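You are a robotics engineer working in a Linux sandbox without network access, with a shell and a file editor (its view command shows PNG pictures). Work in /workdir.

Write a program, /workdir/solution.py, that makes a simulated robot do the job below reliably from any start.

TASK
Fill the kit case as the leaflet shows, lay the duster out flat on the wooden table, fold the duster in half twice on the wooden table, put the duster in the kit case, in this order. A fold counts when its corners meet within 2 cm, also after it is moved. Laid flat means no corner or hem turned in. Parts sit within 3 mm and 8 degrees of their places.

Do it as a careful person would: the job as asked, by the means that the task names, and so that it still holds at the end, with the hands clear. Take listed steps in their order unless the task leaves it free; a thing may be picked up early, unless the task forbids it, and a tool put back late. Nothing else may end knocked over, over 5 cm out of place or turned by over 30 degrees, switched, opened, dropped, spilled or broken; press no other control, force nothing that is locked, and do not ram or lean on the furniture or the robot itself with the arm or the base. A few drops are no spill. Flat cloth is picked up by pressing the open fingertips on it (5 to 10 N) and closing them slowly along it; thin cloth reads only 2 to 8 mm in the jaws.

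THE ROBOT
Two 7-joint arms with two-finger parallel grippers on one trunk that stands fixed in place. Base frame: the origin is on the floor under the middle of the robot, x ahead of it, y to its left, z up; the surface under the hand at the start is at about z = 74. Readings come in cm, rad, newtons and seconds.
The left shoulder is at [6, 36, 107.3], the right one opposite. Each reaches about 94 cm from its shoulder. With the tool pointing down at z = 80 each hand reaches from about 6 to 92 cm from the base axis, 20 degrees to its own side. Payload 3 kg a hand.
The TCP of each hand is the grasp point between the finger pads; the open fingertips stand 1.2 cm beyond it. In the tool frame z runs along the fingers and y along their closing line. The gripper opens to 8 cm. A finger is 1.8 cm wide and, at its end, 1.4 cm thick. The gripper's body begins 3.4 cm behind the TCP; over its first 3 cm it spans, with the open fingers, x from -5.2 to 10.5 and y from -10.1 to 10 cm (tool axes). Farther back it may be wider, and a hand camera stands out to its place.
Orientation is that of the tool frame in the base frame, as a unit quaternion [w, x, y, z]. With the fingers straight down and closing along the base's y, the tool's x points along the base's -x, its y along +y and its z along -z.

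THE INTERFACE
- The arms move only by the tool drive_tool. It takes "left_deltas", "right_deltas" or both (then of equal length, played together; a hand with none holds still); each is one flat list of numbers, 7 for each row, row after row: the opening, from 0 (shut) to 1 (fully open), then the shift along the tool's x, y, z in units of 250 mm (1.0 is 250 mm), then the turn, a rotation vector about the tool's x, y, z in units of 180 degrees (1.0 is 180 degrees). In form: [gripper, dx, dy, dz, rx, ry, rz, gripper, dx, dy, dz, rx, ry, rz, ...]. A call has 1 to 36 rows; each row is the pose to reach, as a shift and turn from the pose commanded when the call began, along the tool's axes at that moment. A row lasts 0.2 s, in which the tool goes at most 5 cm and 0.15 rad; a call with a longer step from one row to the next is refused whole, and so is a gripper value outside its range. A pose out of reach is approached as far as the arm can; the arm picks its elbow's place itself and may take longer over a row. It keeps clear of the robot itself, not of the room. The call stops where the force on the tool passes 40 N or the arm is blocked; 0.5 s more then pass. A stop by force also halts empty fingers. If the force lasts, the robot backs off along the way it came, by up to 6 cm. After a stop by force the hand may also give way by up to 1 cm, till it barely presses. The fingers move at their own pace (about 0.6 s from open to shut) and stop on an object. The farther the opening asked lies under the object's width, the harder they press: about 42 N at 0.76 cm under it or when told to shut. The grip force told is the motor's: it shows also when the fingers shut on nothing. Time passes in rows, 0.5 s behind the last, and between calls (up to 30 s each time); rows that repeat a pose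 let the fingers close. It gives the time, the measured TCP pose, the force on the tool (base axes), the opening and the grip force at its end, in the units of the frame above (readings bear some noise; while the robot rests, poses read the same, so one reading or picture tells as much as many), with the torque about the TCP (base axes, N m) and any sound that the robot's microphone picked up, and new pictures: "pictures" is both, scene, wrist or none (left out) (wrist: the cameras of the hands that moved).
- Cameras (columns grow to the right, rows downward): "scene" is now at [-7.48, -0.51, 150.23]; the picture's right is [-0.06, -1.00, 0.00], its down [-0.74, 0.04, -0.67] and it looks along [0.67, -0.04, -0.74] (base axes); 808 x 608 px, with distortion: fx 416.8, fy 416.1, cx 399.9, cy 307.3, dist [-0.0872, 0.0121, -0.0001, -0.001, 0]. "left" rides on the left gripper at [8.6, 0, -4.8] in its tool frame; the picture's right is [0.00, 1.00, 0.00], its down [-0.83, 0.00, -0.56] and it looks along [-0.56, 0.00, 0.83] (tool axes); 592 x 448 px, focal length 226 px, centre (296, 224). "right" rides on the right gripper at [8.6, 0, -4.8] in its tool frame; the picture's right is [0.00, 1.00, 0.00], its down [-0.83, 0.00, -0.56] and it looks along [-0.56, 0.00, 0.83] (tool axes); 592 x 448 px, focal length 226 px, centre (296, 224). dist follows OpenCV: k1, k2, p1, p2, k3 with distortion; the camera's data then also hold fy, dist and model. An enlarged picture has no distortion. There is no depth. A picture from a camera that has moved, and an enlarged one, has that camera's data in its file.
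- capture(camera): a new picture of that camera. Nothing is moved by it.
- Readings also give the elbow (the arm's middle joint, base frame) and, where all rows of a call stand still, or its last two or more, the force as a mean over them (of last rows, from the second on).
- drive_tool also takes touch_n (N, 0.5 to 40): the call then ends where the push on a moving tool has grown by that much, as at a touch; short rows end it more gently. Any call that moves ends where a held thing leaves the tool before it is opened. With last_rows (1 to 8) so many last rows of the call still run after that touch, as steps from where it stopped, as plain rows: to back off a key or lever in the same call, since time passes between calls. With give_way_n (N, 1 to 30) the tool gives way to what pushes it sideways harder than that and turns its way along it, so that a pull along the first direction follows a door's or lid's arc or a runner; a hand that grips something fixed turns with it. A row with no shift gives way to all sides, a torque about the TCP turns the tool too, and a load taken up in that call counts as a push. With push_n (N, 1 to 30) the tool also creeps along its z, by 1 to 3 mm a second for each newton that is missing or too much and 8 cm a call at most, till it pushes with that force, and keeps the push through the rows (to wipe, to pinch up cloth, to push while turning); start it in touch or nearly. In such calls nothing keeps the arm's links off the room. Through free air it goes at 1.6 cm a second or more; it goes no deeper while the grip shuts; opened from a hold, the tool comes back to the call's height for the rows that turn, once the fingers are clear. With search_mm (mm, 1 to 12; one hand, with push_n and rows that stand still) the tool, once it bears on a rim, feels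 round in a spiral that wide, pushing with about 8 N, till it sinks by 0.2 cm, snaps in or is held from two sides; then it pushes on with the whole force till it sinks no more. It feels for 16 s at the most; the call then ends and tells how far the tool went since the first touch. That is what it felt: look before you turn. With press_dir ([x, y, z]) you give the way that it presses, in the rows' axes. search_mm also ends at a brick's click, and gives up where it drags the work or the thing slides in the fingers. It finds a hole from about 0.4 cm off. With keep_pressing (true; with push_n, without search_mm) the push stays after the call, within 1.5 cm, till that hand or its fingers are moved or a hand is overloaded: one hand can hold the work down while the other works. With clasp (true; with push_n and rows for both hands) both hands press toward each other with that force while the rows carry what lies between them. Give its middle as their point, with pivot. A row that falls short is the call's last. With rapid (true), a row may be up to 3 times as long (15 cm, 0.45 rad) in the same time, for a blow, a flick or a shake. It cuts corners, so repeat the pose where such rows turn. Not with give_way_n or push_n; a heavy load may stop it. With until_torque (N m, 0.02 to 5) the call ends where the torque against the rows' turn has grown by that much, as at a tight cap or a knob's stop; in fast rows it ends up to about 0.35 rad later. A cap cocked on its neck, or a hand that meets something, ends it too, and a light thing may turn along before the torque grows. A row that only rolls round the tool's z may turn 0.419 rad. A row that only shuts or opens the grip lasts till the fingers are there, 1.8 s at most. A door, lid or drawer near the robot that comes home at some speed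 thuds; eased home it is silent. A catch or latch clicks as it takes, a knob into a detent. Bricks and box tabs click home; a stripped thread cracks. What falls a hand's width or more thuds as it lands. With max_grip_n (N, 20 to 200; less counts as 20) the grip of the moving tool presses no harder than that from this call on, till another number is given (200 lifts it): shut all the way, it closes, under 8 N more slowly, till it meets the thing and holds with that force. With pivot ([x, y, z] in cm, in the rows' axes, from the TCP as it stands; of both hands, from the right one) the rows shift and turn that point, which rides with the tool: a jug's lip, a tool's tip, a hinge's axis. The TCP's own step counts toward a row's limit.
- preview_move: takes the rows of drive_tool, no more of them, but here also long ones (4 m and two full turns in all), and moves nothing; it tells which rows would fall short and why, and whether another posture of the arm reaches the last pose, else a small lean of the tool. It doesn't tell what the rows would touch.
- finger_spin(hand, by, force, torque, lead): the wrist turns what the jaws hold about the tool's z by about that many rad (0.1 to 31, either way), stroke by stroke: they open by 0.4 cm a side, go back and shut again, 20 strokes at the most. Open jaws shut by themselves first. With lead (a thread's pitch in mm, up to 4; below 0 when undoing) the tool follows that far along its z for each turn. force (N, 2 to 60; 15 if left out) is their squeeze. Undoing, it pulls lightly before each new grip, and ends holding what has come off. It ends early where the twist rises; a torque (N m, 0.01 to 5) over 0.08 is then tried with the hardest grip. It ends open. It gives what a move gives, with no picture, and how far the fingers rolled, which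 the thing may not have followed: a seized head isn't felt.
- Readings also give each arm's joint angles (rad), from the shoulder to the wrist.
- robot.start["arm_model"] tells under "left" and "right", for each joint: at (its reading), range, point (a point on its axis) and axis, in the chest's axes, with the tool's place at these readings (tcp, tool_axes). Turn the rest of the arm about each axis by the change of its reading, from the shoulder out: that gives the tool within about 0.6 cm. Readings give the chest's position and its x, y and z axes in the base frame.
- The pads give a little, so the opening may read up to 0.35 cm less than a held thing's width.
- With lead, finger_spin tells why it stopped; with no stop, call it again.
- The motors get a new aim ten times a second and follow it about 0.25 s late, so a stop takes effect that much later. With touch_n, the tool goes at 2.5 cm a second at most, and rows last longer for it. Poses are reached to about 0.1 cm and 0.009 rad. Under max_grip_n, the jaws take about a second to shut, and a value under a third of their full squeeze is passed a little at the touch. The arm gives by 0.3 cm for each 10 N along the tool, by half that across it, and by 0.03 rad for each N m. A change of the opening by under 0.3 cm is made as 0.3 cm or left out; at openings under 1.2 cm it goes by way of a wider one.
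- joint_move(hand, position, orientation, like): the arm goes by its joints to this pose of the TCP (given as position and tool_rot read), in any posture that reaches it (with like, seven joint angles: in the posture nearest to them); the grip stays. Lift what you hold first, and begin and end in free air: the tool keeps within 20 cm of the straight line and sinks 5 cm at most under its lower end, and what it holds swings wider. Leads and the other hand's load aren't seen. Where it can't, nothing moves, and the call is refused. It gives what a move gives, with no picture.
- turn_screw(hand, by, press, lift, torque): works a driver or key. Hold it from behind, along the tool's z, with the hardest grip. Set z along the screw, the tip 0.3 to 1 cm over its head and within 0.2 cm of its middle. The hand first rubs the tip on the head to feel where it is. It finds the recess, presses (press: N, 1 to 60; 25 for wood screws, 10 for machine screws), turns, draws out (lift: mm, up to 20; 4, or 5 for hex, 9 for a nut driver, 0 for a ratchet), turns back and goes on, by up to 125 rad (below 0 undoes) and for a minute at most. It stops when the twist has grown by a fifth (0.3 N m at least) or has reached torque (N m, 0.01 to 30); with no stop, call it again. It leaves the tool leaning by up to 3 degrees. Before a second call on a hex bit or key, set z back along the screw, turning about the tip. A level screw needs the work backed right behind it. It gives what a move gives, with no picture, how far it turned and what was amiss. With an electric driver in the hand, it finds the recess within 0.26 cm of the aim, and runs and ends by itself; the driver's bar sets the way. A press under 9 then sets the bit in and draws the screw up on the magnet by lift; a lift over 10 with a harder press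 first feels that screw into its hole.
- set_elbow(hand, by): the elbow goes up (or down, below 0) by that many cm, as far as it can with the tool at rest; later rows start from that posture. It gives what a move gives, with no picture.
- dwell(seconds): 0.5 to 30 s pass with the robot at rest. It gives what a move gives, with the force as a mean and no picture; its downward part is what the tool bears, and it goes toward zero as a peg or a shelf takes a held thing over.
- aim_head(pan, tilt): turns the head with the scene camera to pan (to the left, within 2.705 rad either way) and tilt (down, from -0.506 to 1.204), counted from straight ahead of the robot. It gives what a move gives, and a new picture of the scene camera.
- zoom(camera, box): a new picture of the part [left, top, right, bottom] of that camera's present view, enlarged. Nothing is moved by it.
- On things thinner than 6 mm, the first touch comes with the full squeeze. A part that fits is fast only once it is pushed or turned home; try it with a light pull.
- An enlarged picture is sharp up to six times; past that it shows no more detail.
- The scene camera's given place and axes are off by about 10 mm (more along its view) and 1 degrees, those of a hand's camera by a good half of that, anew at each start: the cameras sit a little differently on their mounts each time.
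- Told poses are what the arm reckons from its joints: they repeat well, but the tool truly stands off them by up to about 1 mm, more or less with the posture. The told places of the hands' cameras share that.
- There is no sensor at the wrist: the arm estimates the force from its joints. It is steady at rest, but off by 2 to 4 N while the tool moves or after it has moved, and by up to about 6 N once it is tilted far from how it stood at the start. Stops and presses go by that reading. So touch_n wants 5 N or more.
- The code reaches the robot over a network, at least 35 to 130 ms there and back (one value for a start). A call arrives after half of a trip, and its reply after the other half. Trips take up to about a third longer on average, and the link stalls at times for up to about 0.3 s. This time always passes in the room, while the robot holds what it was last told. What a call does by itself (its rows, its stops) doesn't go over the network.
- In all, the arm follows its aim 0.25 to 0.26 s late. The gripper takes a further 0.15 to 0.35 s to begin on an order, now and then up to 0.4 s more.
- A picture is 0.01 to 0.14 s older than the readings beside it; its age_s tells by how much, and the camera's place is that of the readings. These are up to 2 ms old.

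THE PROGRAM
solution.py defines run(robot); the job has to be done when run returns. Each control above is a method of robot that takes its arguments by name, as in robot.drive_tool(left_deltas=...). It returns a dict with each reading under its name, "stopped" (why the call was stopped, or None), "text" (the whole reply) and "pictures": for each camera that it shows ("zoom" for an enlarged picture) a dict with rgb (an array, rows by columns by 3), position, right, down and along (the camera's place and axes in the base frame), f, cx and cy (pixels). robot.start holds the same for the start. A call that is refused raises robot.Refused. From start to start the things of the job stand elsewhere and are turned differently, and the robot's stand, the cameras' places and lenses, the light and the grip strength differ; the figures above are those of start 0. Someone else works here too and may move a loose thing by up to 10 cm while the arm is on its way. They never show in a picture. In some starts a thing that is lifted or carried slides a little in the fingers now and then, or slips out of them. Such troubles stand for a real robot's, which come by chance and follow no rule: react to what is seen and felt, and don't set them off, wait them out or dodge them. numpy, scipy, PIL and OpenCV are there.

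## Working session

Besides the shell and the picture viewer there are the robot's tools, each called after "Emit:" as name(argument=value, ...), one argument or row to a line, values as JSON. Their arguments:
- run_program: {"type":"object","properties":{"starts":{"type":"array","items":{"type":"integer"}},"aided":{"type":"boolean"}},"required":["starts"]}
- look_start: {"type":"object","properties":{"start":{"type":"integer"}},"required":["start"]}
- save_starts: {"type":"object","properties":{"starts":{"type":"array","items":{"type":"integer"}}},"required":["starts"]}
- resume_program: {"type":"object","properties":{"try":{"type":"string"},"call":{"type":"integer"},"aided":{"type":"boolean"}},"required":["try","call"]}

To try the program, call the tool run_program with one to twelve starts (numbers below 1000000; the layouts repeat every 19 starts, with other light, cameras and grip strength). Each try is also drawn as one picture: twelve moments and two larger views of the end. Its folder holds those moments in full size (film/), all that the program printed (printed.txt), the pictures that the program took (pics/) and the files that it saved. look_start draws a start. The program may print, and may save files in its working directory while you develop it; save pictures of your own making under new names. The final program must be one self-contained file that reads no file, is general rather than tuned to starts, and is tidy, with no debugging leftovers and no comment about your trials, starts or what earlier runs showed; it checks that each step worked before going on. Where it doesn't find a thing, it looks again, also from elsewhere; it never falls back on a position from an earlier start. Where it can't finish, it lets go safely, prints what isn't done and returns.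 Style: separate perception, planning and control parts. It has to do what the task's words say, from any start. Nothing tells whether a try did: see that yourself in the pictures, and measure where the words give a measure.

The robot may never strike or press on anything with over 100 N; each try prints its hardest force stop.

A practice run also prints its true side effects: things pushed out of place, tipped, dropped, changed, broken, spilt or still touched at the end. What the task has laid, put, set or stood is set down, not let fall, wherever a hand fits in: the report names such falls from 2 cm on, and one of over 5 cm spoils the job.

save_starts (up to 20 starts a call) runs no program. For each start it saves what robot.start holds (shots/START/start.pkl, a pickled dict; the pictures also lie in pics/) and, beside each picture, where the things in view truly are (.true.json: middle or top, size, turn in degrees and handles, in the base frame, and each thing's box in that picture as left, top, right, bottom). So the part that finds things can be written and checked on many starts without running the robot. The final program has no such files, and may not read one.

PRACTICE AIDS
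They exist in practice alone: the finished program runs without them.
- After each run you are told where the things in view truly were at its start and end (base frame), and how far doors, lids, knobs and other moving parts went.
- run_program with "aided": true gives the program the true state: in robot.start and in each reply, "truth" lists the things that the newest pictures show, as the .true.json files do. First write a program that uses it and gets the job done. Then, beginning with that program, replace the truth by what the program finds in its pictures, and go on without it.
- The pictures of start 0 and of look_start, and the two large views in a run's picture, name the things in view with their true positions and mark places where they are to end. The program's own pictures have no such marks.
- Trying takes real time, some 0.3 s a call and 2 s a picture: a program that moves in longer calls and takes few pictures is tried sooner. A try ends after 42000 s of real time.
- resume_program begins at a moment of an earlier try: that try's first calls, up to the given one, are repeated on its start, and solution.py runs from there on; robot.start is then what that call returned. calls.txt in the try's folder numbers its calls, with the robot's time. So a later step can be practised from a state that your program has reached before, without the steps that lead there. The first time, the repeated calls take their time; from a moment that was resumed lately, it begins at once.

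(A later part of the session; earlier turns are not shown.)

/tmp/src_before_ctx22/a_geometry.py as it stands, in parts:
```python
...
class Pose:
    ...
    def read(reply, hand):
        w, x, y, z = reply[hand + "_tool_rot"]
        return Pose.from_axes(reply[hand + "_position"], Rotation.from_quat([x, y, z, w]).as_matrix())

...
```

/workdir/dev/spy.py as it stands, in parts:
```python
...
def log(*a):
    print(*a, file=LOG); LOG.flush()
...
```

```bash
cd /workdir && grep -E "^LOOK" runs/081_start213/log.txt | sed -n 11,13p | cut -c1-60; for s in 211 213 217 226; do grep -B30 -m1 "^FOLDED fold2" runs/081_start$s/log.txt | grep -E "^(LOOK|PINCH|REL|FOLDED)" | cut -c1-200; grep -m1 -A1 "^FOLDED fold2" runs/081_start$s/log.txt | tail -1 | cut -c1-150; echo; done
```

```text
LOOK 11 smooth t 750.9 call 399 area 1088 short 0.3 ([[32.5,
LOOK 12 fold2 t 788.9 call 416 area 545 short 10.6 ([[39.9, 
LOOK 13 unfold t 801.5 call 428 area 544 short 10.5 ([[39.9,
LOOK 17 smooth t 1528.6 call 868 area 1104 short 0.3 ([[64.7, -15.0, 74.1], [64.7, 17.8, 75.3], [31.3, 18.7, 74.2], [31.7, -14.5, 75.3]], 0.99, 75.3)
REL flat [64.7 17.8 75.3] [[-33.4, 0.9, -1.1], [-33.0, -32.3, 0.0], [0.0, -32.8, -1.2]] max 47.4 top 75.3 [8.0, 8.0] call 868
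PINCH fold1 0.0 {'right': 0.28, 'left': 0.29} [(5.5, 7.0, [89, 8, 0], 21, 0.394), (5.5, 7.0, [-91, 8, 0], 19, 0.361)]
REL carried [29.4 14.7 76. ] [[-1.4, 0.7, -0.1], [-2.8, -32.7, 0.5], [-0.7, -32.9, 0.0]] max 33.6 top 92.8 [0.29, 0.28] call 876
REL carried [35.4 15.2 74.1] [[-0.2, 0.2, 0.7], [0.3, -33.2, 1.4], [0.1, -33.5, 0.0]] max 33.7 top 76.1 [0.29, 0.28] call 878
LOOK 18 fold2 t 1563.4 call 884 area 558 short 10.1 ([[35.8, -18.3, 74.1], [36.0, 15.2, 74.1], [35.8, 15.4, 74.9], [36.1, -18.0, 75.5]], 0.5, 75.5)
FOLDED fold2 [16.5 33.3 16.6 33.5] 558 slant -0.6 [[36.0, 15.5], [35.7, -18.0]]
REL look [36.  15.2 74.1] [[-0.2, 0.2, 0.8], [0.1, -33.2, 1.4], [-0.2, -33.5, 0.0]] max 33.7 top 75.5 [7.97, 7.97] call 884

LOOK 11 smooth t 750.9 call 399 area 1088 short 0.3 ([[32.5, 28.8, 74.2], [30.0, -4.1, 74.2], [63.4, -7.5, 74.1], [65.6, 25.5, 75.3]], 0.98, 75.3)
REL flat [65.6 25.5 75.3] [[-33.1, 3.3, -1.1], [-35.6, -29.6, -1.1], [-2.2, -33.0, -1.2]] max 47.7 top 75.3 [8.01, 8.01] call 399
PINCH fold1 0.0 {'right': 0.29, 'left': 0.33} [(5.5, 7.0, [86, 0, 0], 17, 0.346), (5.5, 7.0, [-94, 14, 0], 20, 0.412)]
REL carried [33.7 13.1 79.4] [[-4.9, 3.5, -1.3], [-6.7, -29.8, -3.0], [-6.5, -30.6, -3.0]] max 34.2 top 93.0 [0.33, 0.29] call 408
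REL carried [40.8 12.7 74.1] [[-3.6, 4.3, 0.0], [-5.5, -29.2, 0.2], [-5.5, -29.9, 0.0]] max 34.3 top 76.8 [0.33, 0.29] call 410
LOOK 12 fold2 t 788.9 call 416 area 545 short 10.6 ([[39.9, 17.8, 74.1], [36.0, -15.6, 74.3], [36.0, -16.3, 74.1], [43.0, 13.2, 74.1]], 0.5, 76.1)
FOLDED fold2 [16.6 32.9 15.7 34. ] 545 slant -6.0 [[39.6, 17.6], [35.9, -16.2]]
REL look [43.  13.2 74.1] [[-3.1, 4.6, 0.0], [-7.0, -28.8, 0.2], [-7.0, -29.5, 0.0]] max 34.3 top 76.1 [7.96, 7.96] call 416

LOOK 28 smooth t 1403.3 call 752 area 1089 short 0.8 ([[66.3, -9.9, 75.4], [33.6, -7.8, 75.1], [34.9, 25.1, 74.1], [67.2, 21.7, 75.5]], 0.99, 75.5)
REL flat [67.2 21.7 75.5] [[-32.3, 3.4, -1.4], [-33.6, -29.5, -0.4], [-0.9, -31.6, -0.1]] max 47.0 top 75.5 [7.95, 8.0] call 752
PINCH fold1 0.0 {'right': 0.23, 'left': 0.23} [(5.5, 7.0, [86, 0, 0], 18, 0.353), (5.5, 7.0, [-94, 8, 0], 18, 0.3)]
REL carried [30.  23.7 78.5] [[-1.6, 2.2, -0.5], [-3.3, -30.5, -1.8], [-1.4, -31.7, -2.5]] max 34.0 top 92.9 [0.23, 0.23] call 761
REL carried [38.6 25.4 74.1] [[-1.2, 0.6, 0.0], [-2.6, -32.4, 1.2], [-3.0, -33.3, 0.0]] max 33.9 top 76.9 [0.23, 0.23] call 763
LOOK 29 fold2 t 1437.3 call 769 area 549 short 10.5 ([[37.1, -6.8, 74.1], [37.6, -6.0, 75.3], [40.4, 26.9, 74.1], [41.8, 26.2, 74.1]], 0.5, 76.3)
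FOLDED fold2 [16.8 32.9 15.8 34. ] 549 slant -5.4 [[40.4, 27.0], [36.8, -6.7]]
REL look [41.8 26.2 74.1] [[-1.4, 0.7, 0.0], [-4.2, -32.2, 1.2], [-4.7, -33.0, 0.0]] max 33.9 top 76.3 [8.0, 7.97] call 769

LOOK 18 smooth t 866.6 call 497 area 1115 short 0.3 ([[61.4, 16.0, 74.1], [61.2, -17.6, 74.6], [27.5, -17.6, 74.1], [28.2, 16.1, 74.1]], 1.0, 74.7)
REL flat [61.4 16.  74.1] [[-33.2, 0.1, 0.0], [-33.9, -33.6, 0.0], [-0.2, -33.6, 0.5]] max 47.7 top 74.7 [7.99, 7.99] call 497
PINCH fold1 0.0 {'right': 0.24, 'left': 0.3} [(5.5, 7.0, [89, 8, 0], 16, 0.302), (5.5, 7.0, [-91, 8, 0], 18, 0.304)]
REL carried [23.  21.3 76.7] [[-0.1, -0.7, 0.7], [0.6, -33.7, 0.2], [0.8, -33.1, 1.2]] max 33.7 top 93.3 [0.3, 0.24] call 505
REL carried [30.4 20.5 74.1] [[0.1, -0.1, 0.2], [1.6, -33.8, 0.2], [2.8, -33.7, 0.0]] max 33.8 top 76.4 [0.3, 0.24] call 507
LOOK 19 fold2 t 902.9 call 513 area 549 short 10.5 ([[30.9, 18.9, 74.1], [36.8, -14.4, 74.1], [35.1, -14.6, 74.1], [31.2, 18.8, 74.3]], 0.5, 76.1)
FOLDED fold2 [15.7 33.2 16.8 33.7] 549 slant 6.3 [[30.9, 18.8], [34.9, -14.7]]
REL look [30.9 18.9 74.1] [[0.3, -0.1, 0.2], [4.2, -33.5, 0.0], [5.9, -33.3, 0.0]] max 33.8 top 76.1 [7.99, 7.97] call 513
```

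```bash
cd /workdir && python3 dev/t_defect.py 081_start211:17,18 081_start213:11,12 081_start217:28,29 081_start226:18,19 && grep -A22 "^LOOK 11 " runs/081_start213/log.txt | grep -E "#" | cut -c1-230; echo;  grep -A24 "^LOOK 18 " runs/081_start226/log.txt | grep -E "#" | cut -c1-230
```

```text
   #401 t=753.6 set_elbow right 4 
   #402 t=757.9 r14  l [48.77 25.28 83.98] a=[-94  14   0] F=[-1  0  1] w=5.5 e=3 | r [46.48 -4.71 83.96] a=[86  0  0] F=[-1 -2 -2] w=5.5 e=-4 
   #403 t=759.0 r2  l [48.98 25.27 78.52] a=[-94  14   0] F=[-1  1  2] w=5.5 e=4 | r [46.71 -4.72 78.41] a=[86  0  0] F=[ 0 -1  0] w=5.5 e=-5 
   #404 t=760.0 r2  l [48.93 25.25 76.18] a=[-95  14   0] F=[ 0 -1  0] w=5.5 e=4 | r [46.73 -4.66 75.91] a=[86  0  0] F=[-1 -1  0] w=5.5 e=-5 
   #405 t=769.7 r11 {'push_n': 7.0, 'press_dir': [-0.1215219337754827, -5.505666504026347e-05, 0.9848220181743794], 'max_grip_n': 30} l [48.99 25.29 75.56] a=[-95  14   1] F=[ 1 -1  6] w=0.33 e=4 | r [46.71 -4.52 75.43] a=[86  0  
   #406 t=770.5 r1 {'max_grip_n': 200} l [48.95 25.38 75.95] a=[-95  14   0] F=[-1  0 -1] w=0.33 e=4 | r [46.75 -4.54 75.71] a=[86  0  0] F=[-1 -2 -1] w=0.29 e=-5 
   #407 t=775.5 r22  l [28.21 13.55 92.57] a=[-90  14   0] F=[ 0 -2  2] w=0.33 e=-6 | r [ 28.1  -16.44  92.55] a=[90  5  6] F=[-1 -1  0] w=0.29 e=7 
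   #409 t=780.9 r23  l [50.31 13.73 75.9 ] a=[-90  14   0] F=[ 0 -1  3] w=0.33 e=7 | r [ 50.39 -16.27  75.8 ] a=[90  0  2] F=[-4 -1  2] w=0.29 e=-5 
   #411 t=784.5 r10  l [55.88 13.74 80.77] a=[-90  14   0] F=[ 0 -1 -1] w=3.01 e=6 | r [ 55.87 -16.27  80.75] a=[90  1  2] F=[-3 -1 -3] w=3.04 e=-4 
   #412 t=785.5 r2  l [55.84 13.77 88.01] a=[-90  14   0] F=[ 1 -1  2] w=3.01 e=5 | r [ 55.77 -16.27  87.92] a=[90  1  2] F=[-1  0 -2] w=3.04 e=-3 
   #414 t=788.9 r13  l [ 45.04  -1.42 116.03] a=[ 0 20  0] F=[1 0 2] w=7.96 e=1 | r [ 34.09 -43.37 109.97] a=[0 0 0] F=[-1  0 -2] w=7.96 e=3 
   #420 t=793.7 r10  l [ 34.3   41.97 112.12] a=[0 0 0] F=[0 0 0] w=7.96 e=3 

   #499 t=871.8 r14  l [44.51 14.27 84.06] a=[-91   8   0] F=[ 1  2 -1] w=5.51 e=0 | r [ 44.15 -16.13  84.1 ] a=[89  8  0] F=[ 0  0 -2] w=5.51 e=-1 
   #500 t=872.9 r2  l [44.56 14.22 78.53] a=[-91   8   0] F=[ 1  2 -2] w=5.51 e=-1 | r [ 44.23 -16.15  78.49] a=[90  8  0] F=[ 0 -1 -2] w=5.51 e=-2 
   #501 t=874.7 r2  l [44.51 14.2  75.99] a=[-90   8   0] F=[ 1  2 -1] w=5.51 e=-1 | r [ 44.28 -16.03  76.02] a=[90  8  0] F=[ 0  0 -3] w=5.51 e=-2 
   #502 t=883.7 r11 {'push_n': 7.0, 'press_dir': [-0.14034668619595586, -0.0030286003378143175, 0.9900952793249823], 'max_grip_n': 30} l [44.58 14.09 75.45] a=[-90   8   0] F=[ 0  4 10] w=0.3 e=-1 | r [ 44.32 -15.89  75.68] a=[89 
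   #503 t=884.5 r1 {'max_grip_n': 200} l [44.55 14.11 75.76] a=[-90   8   0] F=[ 1  1 -1] w=0.3 e=-1 | r [ 44.25 -16.01  75.82] a=[89  8  0] F=[ 0  2 -1] w=0.24 e=-2 
   #504 t=889.5 r22  l [23.08 19.91 92.67] a=[-94  20 -14] F=[ 3 -1 -1] w=0.3 e=0 | r [ 23.03 -10.49  92.48] a=[90  8  0] F=[ 2  4 -1] w=0.24 e=5 
   #506 t=894.8 r23  l [45.32 19.87 75.76] a=[-90   8   0] F=[-1  0  0] w=0.3 e=0 | r [ 45.2  -10.39  75.86] a=[90  8  0] F=[0 2 2] w=0.24 e=-3 
   #508 t=897.6 r10  l [50.72 19.87 80.74] a=[-90   8   0] F=[ 0  2 -2] w=3.0 e=0 | r [ 50.75 -10.67  80.58] a=[90  8  0] F=[ 2 -1 -2] w=3.05 e=-3 
   #509 t=898.6 r2  l [50.78 19.87 87.99] a=[-90   8   0] F=[ 0  2 -2] w=3.0 e=0 | r [ 50.74 -10.66  87.97] a=[90  8  0] F=[ 1  0 -3] w=3.05 e=-2 
   #511 t=902.9 r14  l [ 39.97   4.56 116.02] a=[ 0 20  0] F=[ 1  2 -1] w=7.99 e=-1 | r [ 29.08 -37.33 110.05] a=[0 0 0] F=[ 0  2 -1] w=7.97 e=1 
   #517 t=906.4 r9  l [ 33.94  41.93 111.79] a=[0 0 0] F=[ 2  0 -1] w=7.99 e=11 
   #519 t=909.7 r13  r [ 50.92 -50.16 109.1 ] a=[-90   5   0] F=[ 0  1 -1] w=7.97 e=1 
   #523 t=912.0 set_elbow left 1 
```

View /workdir/v/a.png

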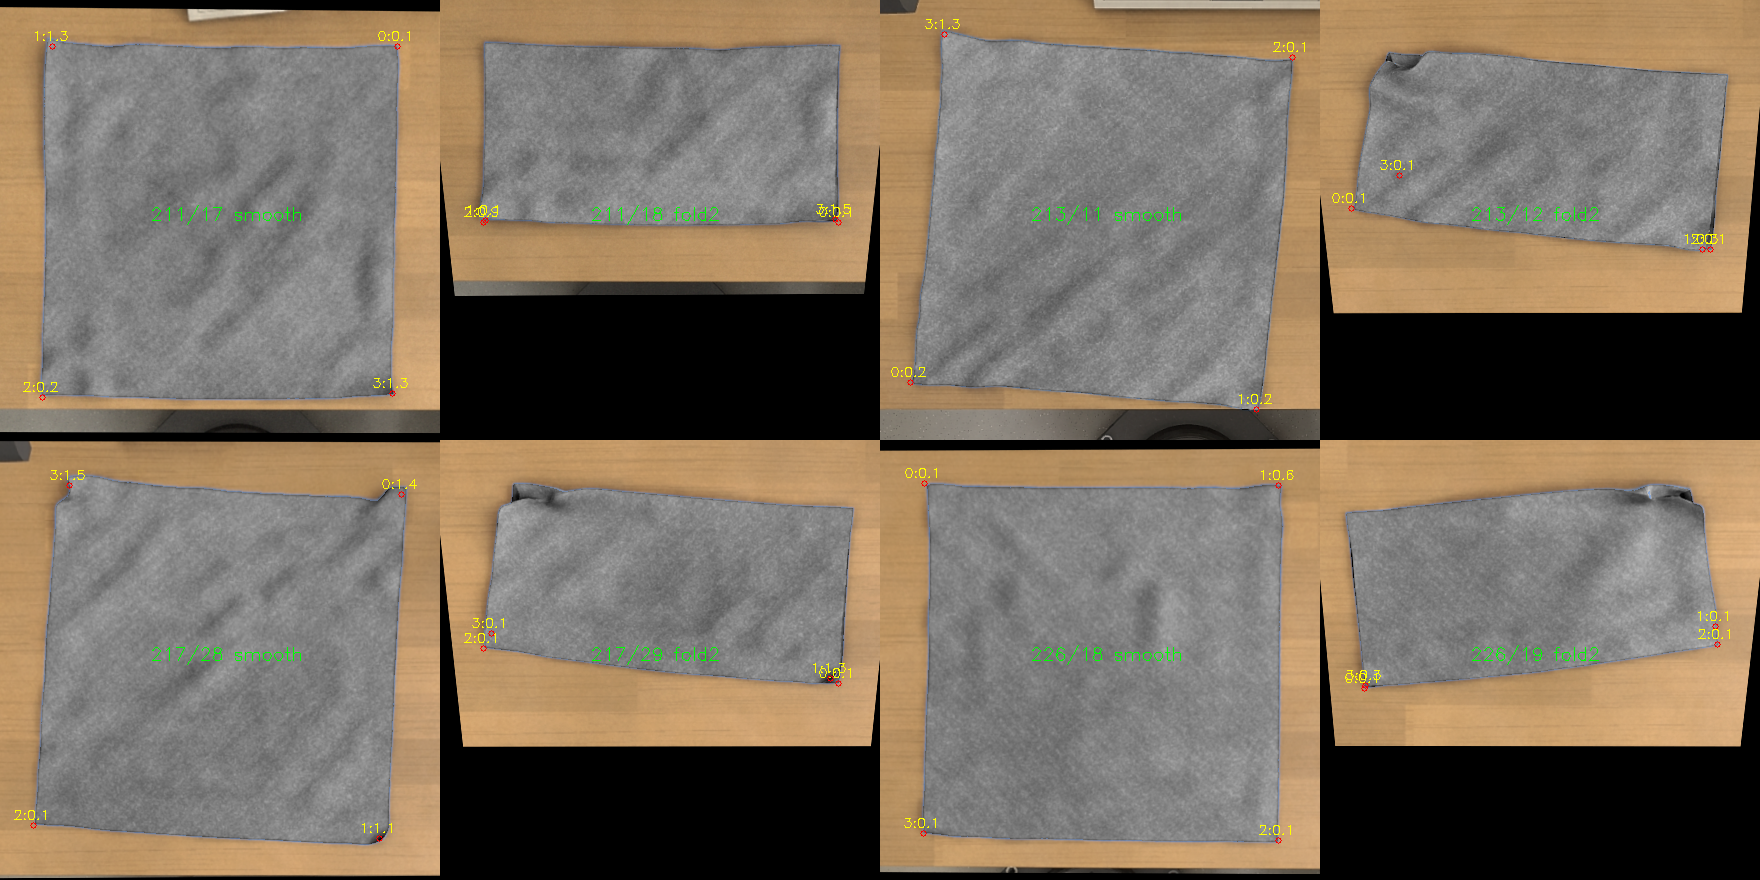

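```bash
cd /workdir && cat > dev/f1.py <<'EOF'
import sys, re, glob, ast, numpy as np
np.set_printoptions(precision=1, suppress=True, linewidth=200)
rows = []
for run in sys.argv[1:]:
  for d in sorted(glob.glob(f'runs/{run}_start*')):
    try: L = open(d + '/log.txt').read().split('\n')
    except Exception: continue
    look = lambda l: np.array(eval(re.search(r'\((\[\[.*?\]\])', l)[1]))
    for i, l in enumerate(L):
        if l.startswith('PLAN fold1'):
            b = [x for x in L[:i] if x.startswith('LOOK')][-1]; A = [k for k in range(i, len(L)) if L[k].startswith('LOOK')]
            if not A: continue
            seg = L[i:A[0]]; P = [x for x in seg if 'push_n' in x]
            if len(P) != 1 or 'CARRYFAIL' in seg: print(d[5:], 'odd', len(P)); continue
            c, e = look(b), look(L[A[0]]); o = np.argsort([np.degrees(np.arctan2(*(p - c.mean(0))[1::-1])) % 360 for p in c]); c, e = c[o], e[o]
            out = []
            pre = seg[seg.index(P[0]) - 1]
            for h, (f, n) in (('l', (0, 1)), ('r', (3, 2))):
                m = re.search(rf' {h} \[([^\]]*)\] a=\[([^\]]*)\] F=\[([^\]]*)\] w=([\d.]+)', P[0]); p, a, F, w = np.array(m[1].split(), float), np.array(m[2].split(), float), np.array(m[3].split(), float), float(m[4])
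                p0 = np.array(re.search(rf' {h} \[([^\]]*)\]', pre)[1].split(), float)
                u = (c[f] - c[n])[:2]; side = np.linalg.norm(u); u /= side; inward = np.array([u[1], -u[0]]) * (1 if h == 'l' else -1); mid = (c[f] + c[n])[:2] / 2
                err = (e[f] - e[n]); out.append(f"{h}: in {(p0[:2]-mid)@inward:4.1f}>{(p[:2]-mid)@inward:4.1f} off {(p[:2]-mid)@u:4.1f} side {side:4.1f} pitch {a[1]:3.0f} Fz {F[2]:2.0f} w {w:.2f} err {err[0]:4.1f} {err[1]:4.1f}{' *' if np.linalg.norm(err[:2])>1.4 else '  '}")
            print(d[5:].replace('start', ''), re.search(r'short (\S+)', b)[1], ' | '.join(out))
EOF
python3 dev/f1.py 068 077 081
```

```text
068_1 0.4 l: in  1.4> 1.4 off -0.4 side 32.8 pitch   0 Fz  8 w 0.30 err -1.3  0.7 * | r: in  1.5> 1.5 off -0.2 side 33.3 pitch   0 Fz  8 w 0.30 err -0.7  0.1  
068_12 0.2 l: in  1.7> 1.8 off  0.1 side 33.8 pitch   8 Fz  6 w 0.25 err -1.1  1.1 * | r: in  1.6> 1.8 off  0.2 side 33.2 pitch   8 Fz 11 w 0.30 err -0.8  0.8  
068_15 0.5 l: in  1.3> 1.4 off -0.3 side 33.0 pitch   8 Fz  5 w 0.30 err -0.6  0.6   | r: in  1.8> 1.8 off  0.0 side 33.2 pitch   8 Fz 14 w 0.30 err -0.7  0.4  
068_2 0.5 l: in  1.8> 2.0 off  0.0 side 32.4 pitch   8 Fz 14 w 0.31 err  0.0  1.4 * | r: in  1.2> 1.2 off -0.1 side 33.4 pitch   7 Fz  8 w 0.31 err -1.5  0.9 *
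068_2 0.6 l: in  1.5> 1.6 off -0.4 side 33.1 pitch   8 Fz 10 w 0.31 err -1.6  0.7 * | r: in  1.6> 1.6 off -0.1 side 33.2 pitch   8 Fz  7 w 0.31 err -1.0  0.0  
068_5 0.3 l: in  1.5> 1.5 off  0.1 side 33.3 pitch   8 Fz  5 w 0.25 err -1.2 -0.2   | r: in  1.6> 1.7 off -0.1 side 33.1 pitch   8 Fz  7 w 0.25 err -0.8 -0.6  
068_5 0.7 l: in  2.1> 2.1 off -0.0 side 32.1 pitch   7 Fz  6 w 0.27 err -2.3 -0.7 * | r: in  1.4> 1.6 off -0.0 side 32.5 pitch   8 Fz  7 w 0.30 err  0.8 -1.4 *
068_6 0.3 l: in  1.6> 1.6 off -0.2 side 33.0 pitch   0 Fz  8 w 0.26 err -0.6  0.2   | r: in  1.4> 1.5 off -0.1 side 33.5 pitch   0 Fz  8 w 0.26 err -0.8 -0.2  
068_7 0.7 l: in  1.4> 1.4 off -0.3 side 32.8 pitch   0 Fz  7 w 0.31 err -0.9 -0.2   | r: in  1.0> 1.0 off -0.4 side 32.7 pitch   0 Fz  5 w 0.31 err -1.0 -0.2  
068_8 0.5 l: in  1.6> 1.6 off  0.1 side 33.4 pitch   8 Fz  4 w 0.38 err  0.9  0.6   | r: in  1.4> 1.5 off -0.1 side 33.4 pitch   0 Fz  6 w 0.29 err -1.2  0.4  
068_8 0.3 l: in  1.6> 1.6 off  0.0 side 33.4 pitch  14 Fz  8 w 0.35 err -1.1  1.1 * | r: in  1.3> 1.4 off -0.1 side 33.0 pitch   0 Fz  6 w 0.29 err -0.9  0.8  
068_9 0.4 l: in  1.0> 1.1 off -0.3 side 33.5 pitch   0 Fz  6 w 0.24 err -1.0  0.6   | r: in  1.8> 1.9 off  0.2 side 33.0 pitch   0 Fz  8 w 0.24 err -0.6 -0.3  
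077_190 0.7 l: in  1.7> 1.8 off -0.1 side 32.3 pitch   0 Fz  5 w 0.32 err  0.0  0.3   | r: in  1.3> 1.4 off -0.1 side 33.6 pitch   0 Fz  8 w 0.32 err  0.0 -0.2  
077_193 0.6 l: in  1.2> 1.2 off -0.2 side 33.4 pitch   0 Fz  6 w 0.24 err -0.3  1.0   | r: in  1.6> 1.6 off -0.0 side 33.5 pitch   0 Fz  8 w 0.24 err  0.1  0.2  
077_195 0.4 l: in  1.6> 1.6 off  0.2 side 33.0 pitch   8 Fz  7 w 0.24 err -1.5 -1.0 * | r: in  1.4> 1.5 off -0.2 side 32.9 pitch   0 Fz  5 w 0.24 err -0.7 -1.7 *
077_197 0.8 l: in  1.5> 1.6 off  0.1 side 32.4 pitch   0 Fz  7 w 0.26 err -3.2 -1.3 * | r: in  1.2> 1.3 off -0.0 side 33.5 pitch   0 Fz  7 w 0.26 err  0.5 -1.1  
077_198 0.5 l: in  1.7> 1.7 off  0.1 side 33.6 pitch   8 Fz  5 w 0.24 err  0.1 -0.2   | r: in  1.3> 1.3 off  0.4 side 33.4 pitch   0 Fz  9 w 0.26 err -0.1 -0.8  
077_199 0.5 l: in  1.6> 1.6 off -0.3 side 33.8 pitch   0 Fz  6 w 0.33 err -0.2 -0.6   | r: in  1.4> 1.5 off -0.1 side 33.0 pitch   0 Fz  6 w 0.30 err  0.0 -0.4  
077_203 0.6 l: in  1.6> 1.7 off -0.2 side 33.2 pitch   7 Fz  6 w 0.29 err -0.3  0.3   | r: in  1.4> 1.4 off -0.4 side 32.7 pitch   0 Fz  5 w 0.29 err -0.6 -0.9  
077_205 0.5 l: in  1.6> 1.6 off -0.5 side 33.3 pitch  14 Fz  7 w 0.24 err  0.0  0.4   | r: in  1.8> 1.9 off -0.2 side 32.5 pitch   8 Fz  6 w 0.27 err  0.0  0.4  
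077_207 0.4 l: in  1.8> 1.9 off  0.0 side 33.3 pitch   8 Fz  7 w 0.34 err  1.4 -0.4 * | r: in  1.5> 1.4 off  0.1 side 33.6 pitch   8 Fz  7 w 0.31 err  0.1 -0.9  
081_211 0.3 l: in  1.3> 1.3 off  0.3 side 33.4 pitch   8 Fz  9 w 0.29 err  0.2 -0.2   | r: in  1.6> 1.8 off -0.2 side 33.0 pitch   8 Fz  9 w 0.28 err -0.3 -0.3  
081_213 0.3 l: in  1.9> 1.9 off  0.1 side 33.3 pitch  14 Fz  6 w 0.33 err  3.1 -4.6 * | r: in  1.1> 1.3 off -0.1 side 33.6 pitch   0 Fz  6 w 0.31 err  0.0 -0.7  
081_213 0.3 l: in  1.6> 1.5 off -0.3 side 33.3 pitch   8 Fz  6 w 0.29 err  0.3 -0.2   | r: in  1.3> 1.5 off -0.2 side 33.4 pitch   0 Fz  6 w 0.29 err  0.2 -0.8  
081_214 0.6 l: in  1.5> 1.5 off -0.1 side 33.2 pitch   8 Fz  7 w 0.27 err  1.8  0.3 * | r: in  1.7> 1.7 off  0.4 side 32.1 pitch   0 Fz  9 w 0.26 err -0.3 -0.3  
081_216 0.5 l: in  1.7> 1.7 off  0.2 side 32.3 pitch   0 Fz  5 w 0.24 err  0.3  0.1   | r: in  1.3> 1.4 off -0.1 side 33.5 pitch   0 Fz  5 w 0.29 err  0.1 -0.3  
081_217 0.8 l: in  1.1> 1.1 off  0.5 side 32.5 pitch   8 Fz 10 w 0.45 err  1.4 -0.7 * | r: in  0.9> 1.0 off -0.4 side 32.8 pitch   0 Fz  7 w 0.26 err -0.5 -0.8  
081_220 0.3 l: in  1.7> 1.7 off  0.0 side 33.1 pitch   0 Fz  4 w 0.24 err  0.2  0.1   | r: in  1.4> 1.5 off -0.2 side 33.5 pitch   0 Fz  5 w 0.24 err  0.2  0.2  
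081_220 0.3 l: in  1.3> 1.4 off  0.3 side 33.5 pitch   0 Fz  8 w 0.24 err  0.2  0.2   | r: in  1.5> 1.5 off -0.3 side 33.4 pitch   0 Fz  7 w 0.24 err -0.1 -0.4  
081_222 0.3 l: in  1.3> 1.3 off  0.0 side 33.5 pitch   0 Fz  8 w 0.31 err -0.4  0.5   | r: in  1.4> 1.4 off  0.0 side 33.2 pitch   0 Fz  4 w 0.27 err -0.3 -0.1  
081_226 0.3 l: in  1.9> 2.0 off -0.2 side 33.2 pitch   8 Fz 10 w 0.30 err -0.3  0.1   | r: in  1.6> 1.7 off -0.0 side 33.7 pitch   8 Fz  7 w 0.41 err  1.7  0.2 *
```

```bash
cd /workdir && cat src/i_plan_kit.py src/n_kit.py
```

```text
EXIT = 9.5                           # how far a part is lifted, to clear the others


def part_solid(part):
    if part.kind.round and part.tilt < 10:
        return Post(part.foot, part.kind.half[0], part.foot[2] + part.kind.height)
    return Solid.box(part.middle, [*part.kind.half, part.kind.height / 2], part.axes)


def climb(table, pose, up):
    """Poses that lead up from a pose, and away from the wall as far as the window sill needs."""
    poses = []
    for height in np.linspace(0, up, max(int(np.ceil(up / 3.2)), 1) + 1)[1:]:
        _, y, z = pose.shifted(UP * height).place(HAND_BODY).T
        nearest = y[z > SILL_HEIGHTS[0] - 1].min(initial=np.inf)
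        poses.append(pose.shifted([0, max(table.right + SILL_DEPTH + 1 - nearest, 0), height]))
    return poses


class Transfer:
    """A plan to take a part with the hand at `grasp`, and to bring it to `goal`."""
    MARGIN = 1.8                     # how much wider than the part the fingers come down on it

    def __init__(self, part, grasp, goal=None):
        self.part, self.grasp, self.goal = part, grasp, goal
        self.in_socket = goal is not None and goal.tilt < 45 and goal.foot[2] > TRAY_Z + 0.5
        self.width = part.width(grasp.axes[:, 1])
        off_centre = abs(grasp.axes[:, 1] @ np.cross(part.axes[:, 2], np.cross(grasp.position - part.foot,
                                                                               part.axes[:, 2])))
        self.opening = min(self.width + self.MARGIN + 2 * off_centre, FULL_OPENING)

    def corrected(self, part):
        """The same plan for the part where it really is."""
        return Transfer(part, self.part.bring(self.grasp, part), self.goal)


class KitPlanner:
    """Works out how the right hand takes a part and brings it to its socket."""
    PITCHES = (0, -8, -15, -22, -30, -38, 10, 20, 32, 44)
    ROOMY = 1.6                      # more clearance than this is of no further use

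    def __init__(self, table, case, loose, seated, failed):
        self.table, self.case, self.loose, self.failed = table, case, loose, failed
        self.parts = loose + [self.seat(kind) for kind in seated]

    def seat(self, kind, turn=0.0):
        """The part as it stands in its socket."""
        return Part(kind, self.case.socket(kind.name, SOCKET_Z), about(UP, self.case.yaw + turn))

    def seats(self, kind):
        return [self.seat(kind, turn) for turn in range(0, 360, 30 if kind.round else 180)]

    def obstacles(self, kind=None):
        return fixtures(self.table) + case_solids(self.case) + [
            part_solid(part) for part in self.parts if part.kind is not kind]

    def cost(self, obstacles, pose, opening):
        """How awkward it is to come down to a pose; infinite if the hand doesn't fit."""
        if not (reaches("right", pose) and reaches("right", pose.shifted(UP * EXIT))):
            return np.inf
        room = min(clearance(obstacles, pose, opening), self.ROOMY)
        for higher in climb(self.table, pose, EXIT) if room > 0.25 else ():
            _, aside, up = higher.position - pose.position
            room = min(room, clearance(obstacles, higher, opening), 0.9 + up / 4 - aside)
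        tried = sum(dist(pose.position, other.position) < 1.5 and dist(pose.axes, other.axes) < 0.6
                    for other in self.failed)
        return np.inf if room < 0.25 else 3 * (self.ROOMY - room) ** 2 + strain("right", pose) + 4 * tried

    def allows(self, plan):
        return self.cost(self.obstacles(plan.part.kind), plan.grasp, plan.opening) < np.inf

    def grasp_choices(self, part):
        """For each way of holding a standing part, (cost, pose) of the grasps that give it."""
        kind, yaw = part.kind, bearing(part.axes[:, 0])
        rolls = (0,) if 46 < dist(part.foot[:2], SHOULDER["right"][:2]) < 74 else (0, -9, 9)
        for pitch, height in itertools.product(self.PITCHES, kind.grips):
            site, cost = part.place([0, 0, height]), abs(pitch) / 25 + (height - kind.grips[0]) / 3
            lean = np.radians(pitch)
            if (kind.height - height) * np.cos(lean) + 0.8 * abs(np.sin(lean)) > 3.05:
                continue
            elif kind.round:
                yield [(cost + abs(roll) / 4, Pose(site, turn, pitch, roll))
                       for turn in range(0, 360, 15) for roll in rolls]
            else:
                for (more, skew), flip in itertools.product(((0, 90), (0.5, 0), (2, 72), (2, 108)), (0, 180)):
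                    yield [(cost + more, Pose(site, yaw + skew + flip, pitch))]

    def lying_choices(self, part):
        """The same for a part that lies. A hand that leans toward its top can stand it up."""
        kind, yaw = part.kind, bearing(part.axes[:, 2])
        heights = (kind.height - 1.2, kind.height - 2.4, kind.height / 2)
        aside = np.cross(UP, part.axes[:, 2]) * (FULL_OPENING - Transfer.MARGIN - 2 * kind.half[0]) / 2
        variants = [(0, 0, 0)]
        if kind.round:
            variants += [(-18, 0, 0), (18, 0, 0), *itertools.product([0], (-1, 1), (0, -12, 12))]
        for pitch, height, flip in itertools.product((0, -20, 20, 32, 44), heights, (0, 180)):
            site = part.place([0, 0, height]) + UP * (1.4 if part.width(UP) > 5 else 0)
            poses = [(abs(skew) / 9 + abs(shift) + abs(roll) / 6,
                      Pose(site + aside * shift, yaw + flip + skew, pitch, roll)) for skew, shift, roll in variants]
            if clearance([part_solid(part)], poses[0][1], 2 * FULL_OPENING) > 0.1:
                yield [(cost + abs(pitch) / 50, max(pose, resting(pose, 5.0, self.case.floor(site) + 0.2),
                                                    key=lambda pose: pose.position[2])) for cost, pose in poses]

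    def grasps(self, part):
        """(cost, pose) of the best grasp for each way in which the hand can hold the part."""
        obstacles = self.obstacles(part.kind)
        best = (min(((cost + self.cost(obstacles, pose, Transfer(part, pose).opening), pose)
                     for cost, pose in choices), key=lambda choice: choice[0])
                for choices in (self.lying_choices if part.tilt > 45 else self.grasp_choices)(part))
        return [(cost, pose) for cost, pose in best if cost < np.inf]

    def spare_goals(self, part, lying=False):
        """The part at each free spot beside the case, in the attitudes in which it may be left there."""
        kind = part.kind
        spots = [self.case.place([x, CASE_HALF[1] + y], TABLE_Z) for x, y in ((0, 9), (-7, 9), (0, 15), (-7, 17))]
        spots = [spot for spot in spots
                 if all(dist(spot[:2], other.middle[:2]) > 7 for other in self.loose if other.kind is not kind)]
        if lying:
            turned = [part.turned(about(UP, yaw - bearing(part.axes[:, 2])), part.middle) for yaw in (0, 30)]
            return [goal.shifted(spot + UP * (part.middle[2] - self.case.floor(part.middle)) - goal.middle)
                    for goal in turned for spot in spots[2:]]
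        return [goal.shifted(spot - goal.foot) for goal in self.seats(kind) for spot in spots]

    def best_transfer(self, part, grasps, goals):
        """(cost, plan) of the least awkward transfer to one of the goals."""
        obstacles, best = self.obstacles(part.kind), (np.inf, None)
        for (cost, grasp), goal in itertools.product(sorted(grasps, key=lambda choice: choice[0]), goals):
            if part.gripped(grasp).axes[:, 2] @ -grasp.axes[:, 2] < 0.3 and goal.tilt < 45:
                continue             # the hand would have to lie level
            plan, put = Transfer(part, grasp, goal), part.gripped(grasp).bring(grasp, goal)
            cost += abs(wrist_turn("right", put) - wrist_turn("right", grasp)) / 400
            if cost < best[0]:
                best = min(best, (cost + self.cost(obstacles, put, plan.width + 0.8), plan), key=lambda pair: pair[0])
        return best

    def transfer(self, part):
        """The plan that brings the part to its socket, or else to a spot where it is easier to take."""
        grasps = self.grasps(part)
        cost, plan = self.best_transfer(part, grasps, self.seats(part.kind) if part.tilt < 45 else [])
        other_cost, other = self.best_transfer(part, grasps, self.spare_goals(part) if cost > 5 else [])
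        if other_cost + 3 < cost:
            return other
        return plan or self.best_transfer(part, grasps, self.spare_goals(part, True) if part.tilt > 45 else [])[1]

    def can_slide(self, part, shift):
        """Whether a lying part meets nothing and stays on its floor when it is shifted."""
        obstacles, points = self.obstacles(part.kind), part.place(
            box_points([*-part.kind.half, 0], [*part.kind.half, part.kind.height]))
        start, *later = (min(obstacle.distance(points + shift * share) for obstacle in obstacles)
                         for share in np.linspace(0, 1, 6))
        return (min(later) > min(start, 0.3) - 0.15 and self.table.holds(points + shift, 0.5).all()
                and self.case.floor(part.middle + shift) == self.case.floor(part.middle))

    def stroke(self, part, site, shift):
        """The pose from which shut fingertips best press on a site of the part and slide by `shift`, or None."""
        obstacles = self.obstacles(part.kind)
        poses = [Pose(site, yaw, pitch) for yaw in range(0, 360, 15) for pitch in (0, -12, -22, -30, 15, 30)]
        poses = [pose.shifted(site - pose.place([-0.9 * np.sign(pose.angles[1]), 0, FINGERTIP])) for pose in poses]
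        cost, pose = min(((abs(pose.angles[1]) / 15 + self.cost(obstacles, pose, 0.0)
                           + self.cost(obstacles, pose.shifted(shift), 0.0), pose) for pose in poses),
                         key=lambda choice: choice[0])
        return pose if cost < np.inf else None

    def nudge(self, part):
        """(pose, shift) of a stroke that draws a lying part toward the nearest spot where it can be taken, or None.

        Across its axis a round part rolls: half as far as the fingertips go, and only a little at a time.
        """
        kind, axis, aside = part.kind, part.axes[:, 2], np.cross(UP, part.axes[:, 2])
        for along, across in cheapest((np.hypot(along, across * (2.5 if kind.round else 1)), (along, across))
                                      for along in (0, -4, 4, -7, 7, -11, 11, -15, 15)
                                      for across in (0, -2, 2, -4, 4, -7, 7))[1:]:
            shift = axis * along + aside * across
            if self.can_slide(part, shift) and self.transfer(part.shifted(shift)):
                site = part.place([0, 0, 3.0]) + UP * part.width(UP) / 2
                if kind.round and across:
                    site, shift = site - aside * np.sign(across) * 0.4, (shift + aside * across) * 1.2 / abs(across)
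                pose = self.stroke(part, site, shift)
                if pose:
                    return pose, shift
        return None

    def make_way_for(self, part):
        """The plan that takes the nearest neighbour of a part that is hemmed in to a spare spot, or None."""
        neighbours = cheapest((dist(other.middle, part.middle), other) for other in self.loose if other is not part)
        return next(filter(None, (self.best_transfer(other, self.grasps(other), self.spare_goals(other))[1]
                                  for other in neighbours if dist(other.middle, part.middle) < 16)), None)


class KitWork:
    """Stands the parts in their sockets, in the order of the leaflet's steps."""
    GRIP_FORCE = 25
    THERE, FOUND, SURE = 0.25, 0.4, 0.58     # matches that confirm a part, suggest one, and end the search

    def __init__(self, place):
        self.place, self.arms, self.eyes, self.table = place, place.arms, place.eyes, place.table
        self.loose, self.seated = {}, []
        self.failed = []             # poses of the hand that did no good
        self.grip = None             # the part in the hand and the hand's pose, when it was taken

    def planner(self, kind=None):
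        """A planner for the table as it was last seen; the arm keeps clear of all but the part of this kind."""
        planner = KitPlanner(self.table, self.place.case, list(self.loose.values()), self.seated, self.failed)
        self.arms.obstacles = planner.obstacles(kind)
        return planner

    def empty_sockets(self):
        return [kind.name for kind in KINDS if kind not in self.seated]

    # ---- looking

    def find_parts(self, thorough):
        """Looks from one side after another till the case and the loose parts are found."""
        guesses = {kind: [] for kind in KINDS if kind not in self.seated}
        pictures, sure, measured = [], set(), False
        for picture in self.place.case_views():
            measured = measured or self.place.remeasure_case(picture, self.empty_sockets())
            pictures.append(picture.above_fingers())
            for kind, lying in itertools.product(guesses, (False, True)):
                if kind not in sure:
                    part, match = find_part(pictures[-1], kind, self.table, self.place.case, lying)
                    guesses[kind] += [part] * (match > self.FOUND)
                    sure |= {kind} if match > self.SURE and not thorough else set()
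            if measured and len(sure) == len(guesses):
                break
        if not measured:
            raise Unfinished("the kit case can't be found again")
        self.loose = {kind: likeliest(pictures, parts) for kind, parts in guesses.items() if parts}

    def look_closely(self, expected):
        """The part as an enlarged picture shows it near where it is expected, and its match."""
        return find_near(self.eyes.enlarge("right", self.eyes.look("right"), expected.corners(), 1.5), expected)

    def aim(self, plan):
        """Takes the open hand above the part; returns the plan corrected by a close look, or None."""
        for _ in range(3):
            if not plan:
                break
            arrived = self.place.hop(climb(self.table, plan.grasp, EXIT)[-1], plan.opening)
            part, match = self.look_closely(plan.part) if arrived else (None, 0.0)
            if match < self.THERE:
                self.failed.append(plan.grasp)
                break
            self.loose[part.kind] = part
            planner = self.planner(part.kind)
            if planner.allows(plan.corrected(part)):
                return plan.corrected(part)
            plan = planner.transfer(part) if plan.in_socket else planner.best_transfer(
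                part, planner.grasps(part), [plan.goal])[1]
        return None

    # ---- taking and letting go

    def follow(self, poses, **options):
        return self.arms.move(*({"right": pose} for pose in poses), **options)

    def held(self):
        """The part in the hand, where it should be now."""
        part, pose = self.grip
        return part.carried(pose, self.arms.pose("right"))

    def holds(self):
        arms = self.arms
        return arms.opening["right"] == 0 and arms.width("right") > 1.0 and "left the tool" not in (arms.stopped or "")

    def withdraw(self):
        return self.follow(climb(self.table, self.arms.pose("right"), EXIT), pace=1.6)

    def take(self, plan):
        """Comes down on the part, grips it and lifts it clear of the others; True if the hand holds it."""
        arms, way = self.arms, climb(self.table, plan.grasp, EXIT)[::-1]
        if self.follow(way, pace=2.0):
            self.follow([plan.grasp], pace=0.5, touch_n=8)
        if dist(arms.pose("right").position, plan.grasp.position) < 1.0:
            arms.jaws(["right"], 0.0, max_grip_n=self.GRIP_FORCE)
            if abs(arms.width("right") - plan.width) < 0.5:
                self.grip = plan.part.gripped(arms.pose("right")), arms.pose("right")
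                self.withdraw()
                return self.holds()
            arms.jaws(["right"], plan.opening)
        self.failed.append(plan.grasp)
        self.withdraw()
        return False

    def nudge(self, press, shift):
        """Presses the shut fingertips on a lying part, and draws it along."""
        way = climb(self.table, press, EXIT)[::-1]
        self.failed.append(press)
        if self.place.hop(way[0], 0.0):
            if self.follow(way, pace=2.0):
                self.follow([press.shifted(UP * -1.0)], pace=0.4, touch_n=6)
            now = self.arms.pose("right")
            if dist(now.position, press.position) < 0.7:
                shares = np.r_[0, 0, np.linspace(0, 1, 5 + int(np.linalg.norm(shift) / 0.6)), 1]
                self.arms.press([{"right": now.shifted(shift * share)} for share in shares],
                                [{"right": 0.0}] * len(shares), 6)
            self.withdraw()

    def let_go(self):
        self.arms.jaws(["right"], min(self.arms.width("right") + 0.9, FULL_OPENING))
        self.grip = None
        self.withdraw()

    # ---- putting down

    def hover(self, goal):
        """Brings the held part above its goal; True if it is still in the hand there."""
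        return self.place.hop(self.held().bring(self.arms.pose("right"), goal).shifted(UP * 7.1)) and self.holds()

    def lower(self, goal, floor):
        """Lowers the held part toward its goal, from a little above `floor` on by touch."""
        put = self.held().bring(self.arms.pose("right"), goal)
        self.follow([put.shifted(UP * (floor + 2.2 - goal.foot[2]))], pace=1.5)
        self.follow([put.shifted(UP * -0.6)], pace=0.25, touch_n=6)

    def push(self, force, **options):
        self.arms.press([self.arms.poses(["right"])] * 6, [{"right": 0.0}] * 6, force, **options)

    def insert(self, goal):
        """Puts the held part in its socket, and pushes it home; False if it doesn't go in."""
        planner, empty = self.planner(goal.kind), self.empty_sockets()
        if not self.hover(goal):
            return False
        picture = self.eyes.enlarge("right", self.eyes.look("right"), self.place.case.rack_corners(), 0.8)
        case = refine_case(picture, self.place.case, empty)
        if not case or dist(case.middle, self.place.case.middle) > 0.8:
            return False
        self.place.case = case
        goal = self.planner(goal.kind).seat(goal.kind, bearing(goal.axes[:, 0]) - planner.case.yaw)
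        self.lower(goal, RACK_Z)
        if self.held().foot[2] > RACK_Z - 0.2:
            self.push(8, search_mm=4)
        for force in (12, 30):
            if SOCKET_Z + 0.12 < self.held().foot[2] < RACK_Z - 0.2:
                self.push(force)
        if self.held().foot[2] > RACK_Z - 0.7:
            self.withdraw()
            return False
        self.let_go()
        return self.press_home(goal)

    def press_home(self, part):
        """Feels for the top of a part in its socket, and presses on it if it stands proud; True if it is home."""
        arms = self.arms
        home = Pose(part.place([0, 0, part.kind.height + FINGERTIP]), arms.pose("right").yaw)
        if not self.follow([home.shifted(UP * 3.2)], pace=2.0, opening=0.0):
            return False
        self.follow([home.shifted(UP * -0.5)], pace=0.25, touch_n=6)
        for force in (15, 30):
            if 0.2 < arms.pose("right").position[2] - home.position[2] < 2.0:
                self.push(force)
        proud = arms.pose("right").position[2] - home.position[2]
        self.withdraw()
        return abs(proud) < 0.3

    def set_down(self, goal):
        """Stands the held part on the table."""
        if self.hover(goal):
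            self.lower(goal, TABLE_Z)
            self.let_go()

    def set_aside(self):
        """Stands the held part on a spare spot."""
        planner = self.planner(self.held().kind)
        plan = planner.best_transfer(self.held(), [(0.0, self.arms.pose("right"))], planner.spare_goals(self.held()))[1]
        if plan:
            self.set_down(plan.goal)

    # ---- the whole

    def fit(self, kind):
        """Gets one part into its socket."""
        for attempt in range(24):
            self.planner()
            self.find_parts(thorough=attempt > 0)
            part, planner = self.loose.get(kind), self.planner()
            plan = part and planner.transfer(part)
            stroke = part and not plan and part.tilt > 45 and planner.nudge(part)
            if stroke:
                self.nudge(*stroke)
                continue
            plan = part and self.aim(plan or planner.make_way_for(part))
            if not (plan and self.take(plan)):
                continue
            if not plan.in_socket:
                self.set_down(plan.goal)
            elif self.insert(plan.goal):
                self.seated.append(kind)
                del self.loose[kind]
                return
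            if self.holds():
                self.set_aside()
            if self.holds():
                break
        raise Unfinished(f"the {kind.name} is not in its socket")

    def run(self):
        self.place.make_room_for("right")
        for kind in KINDS:
            self.fit(kind)
```

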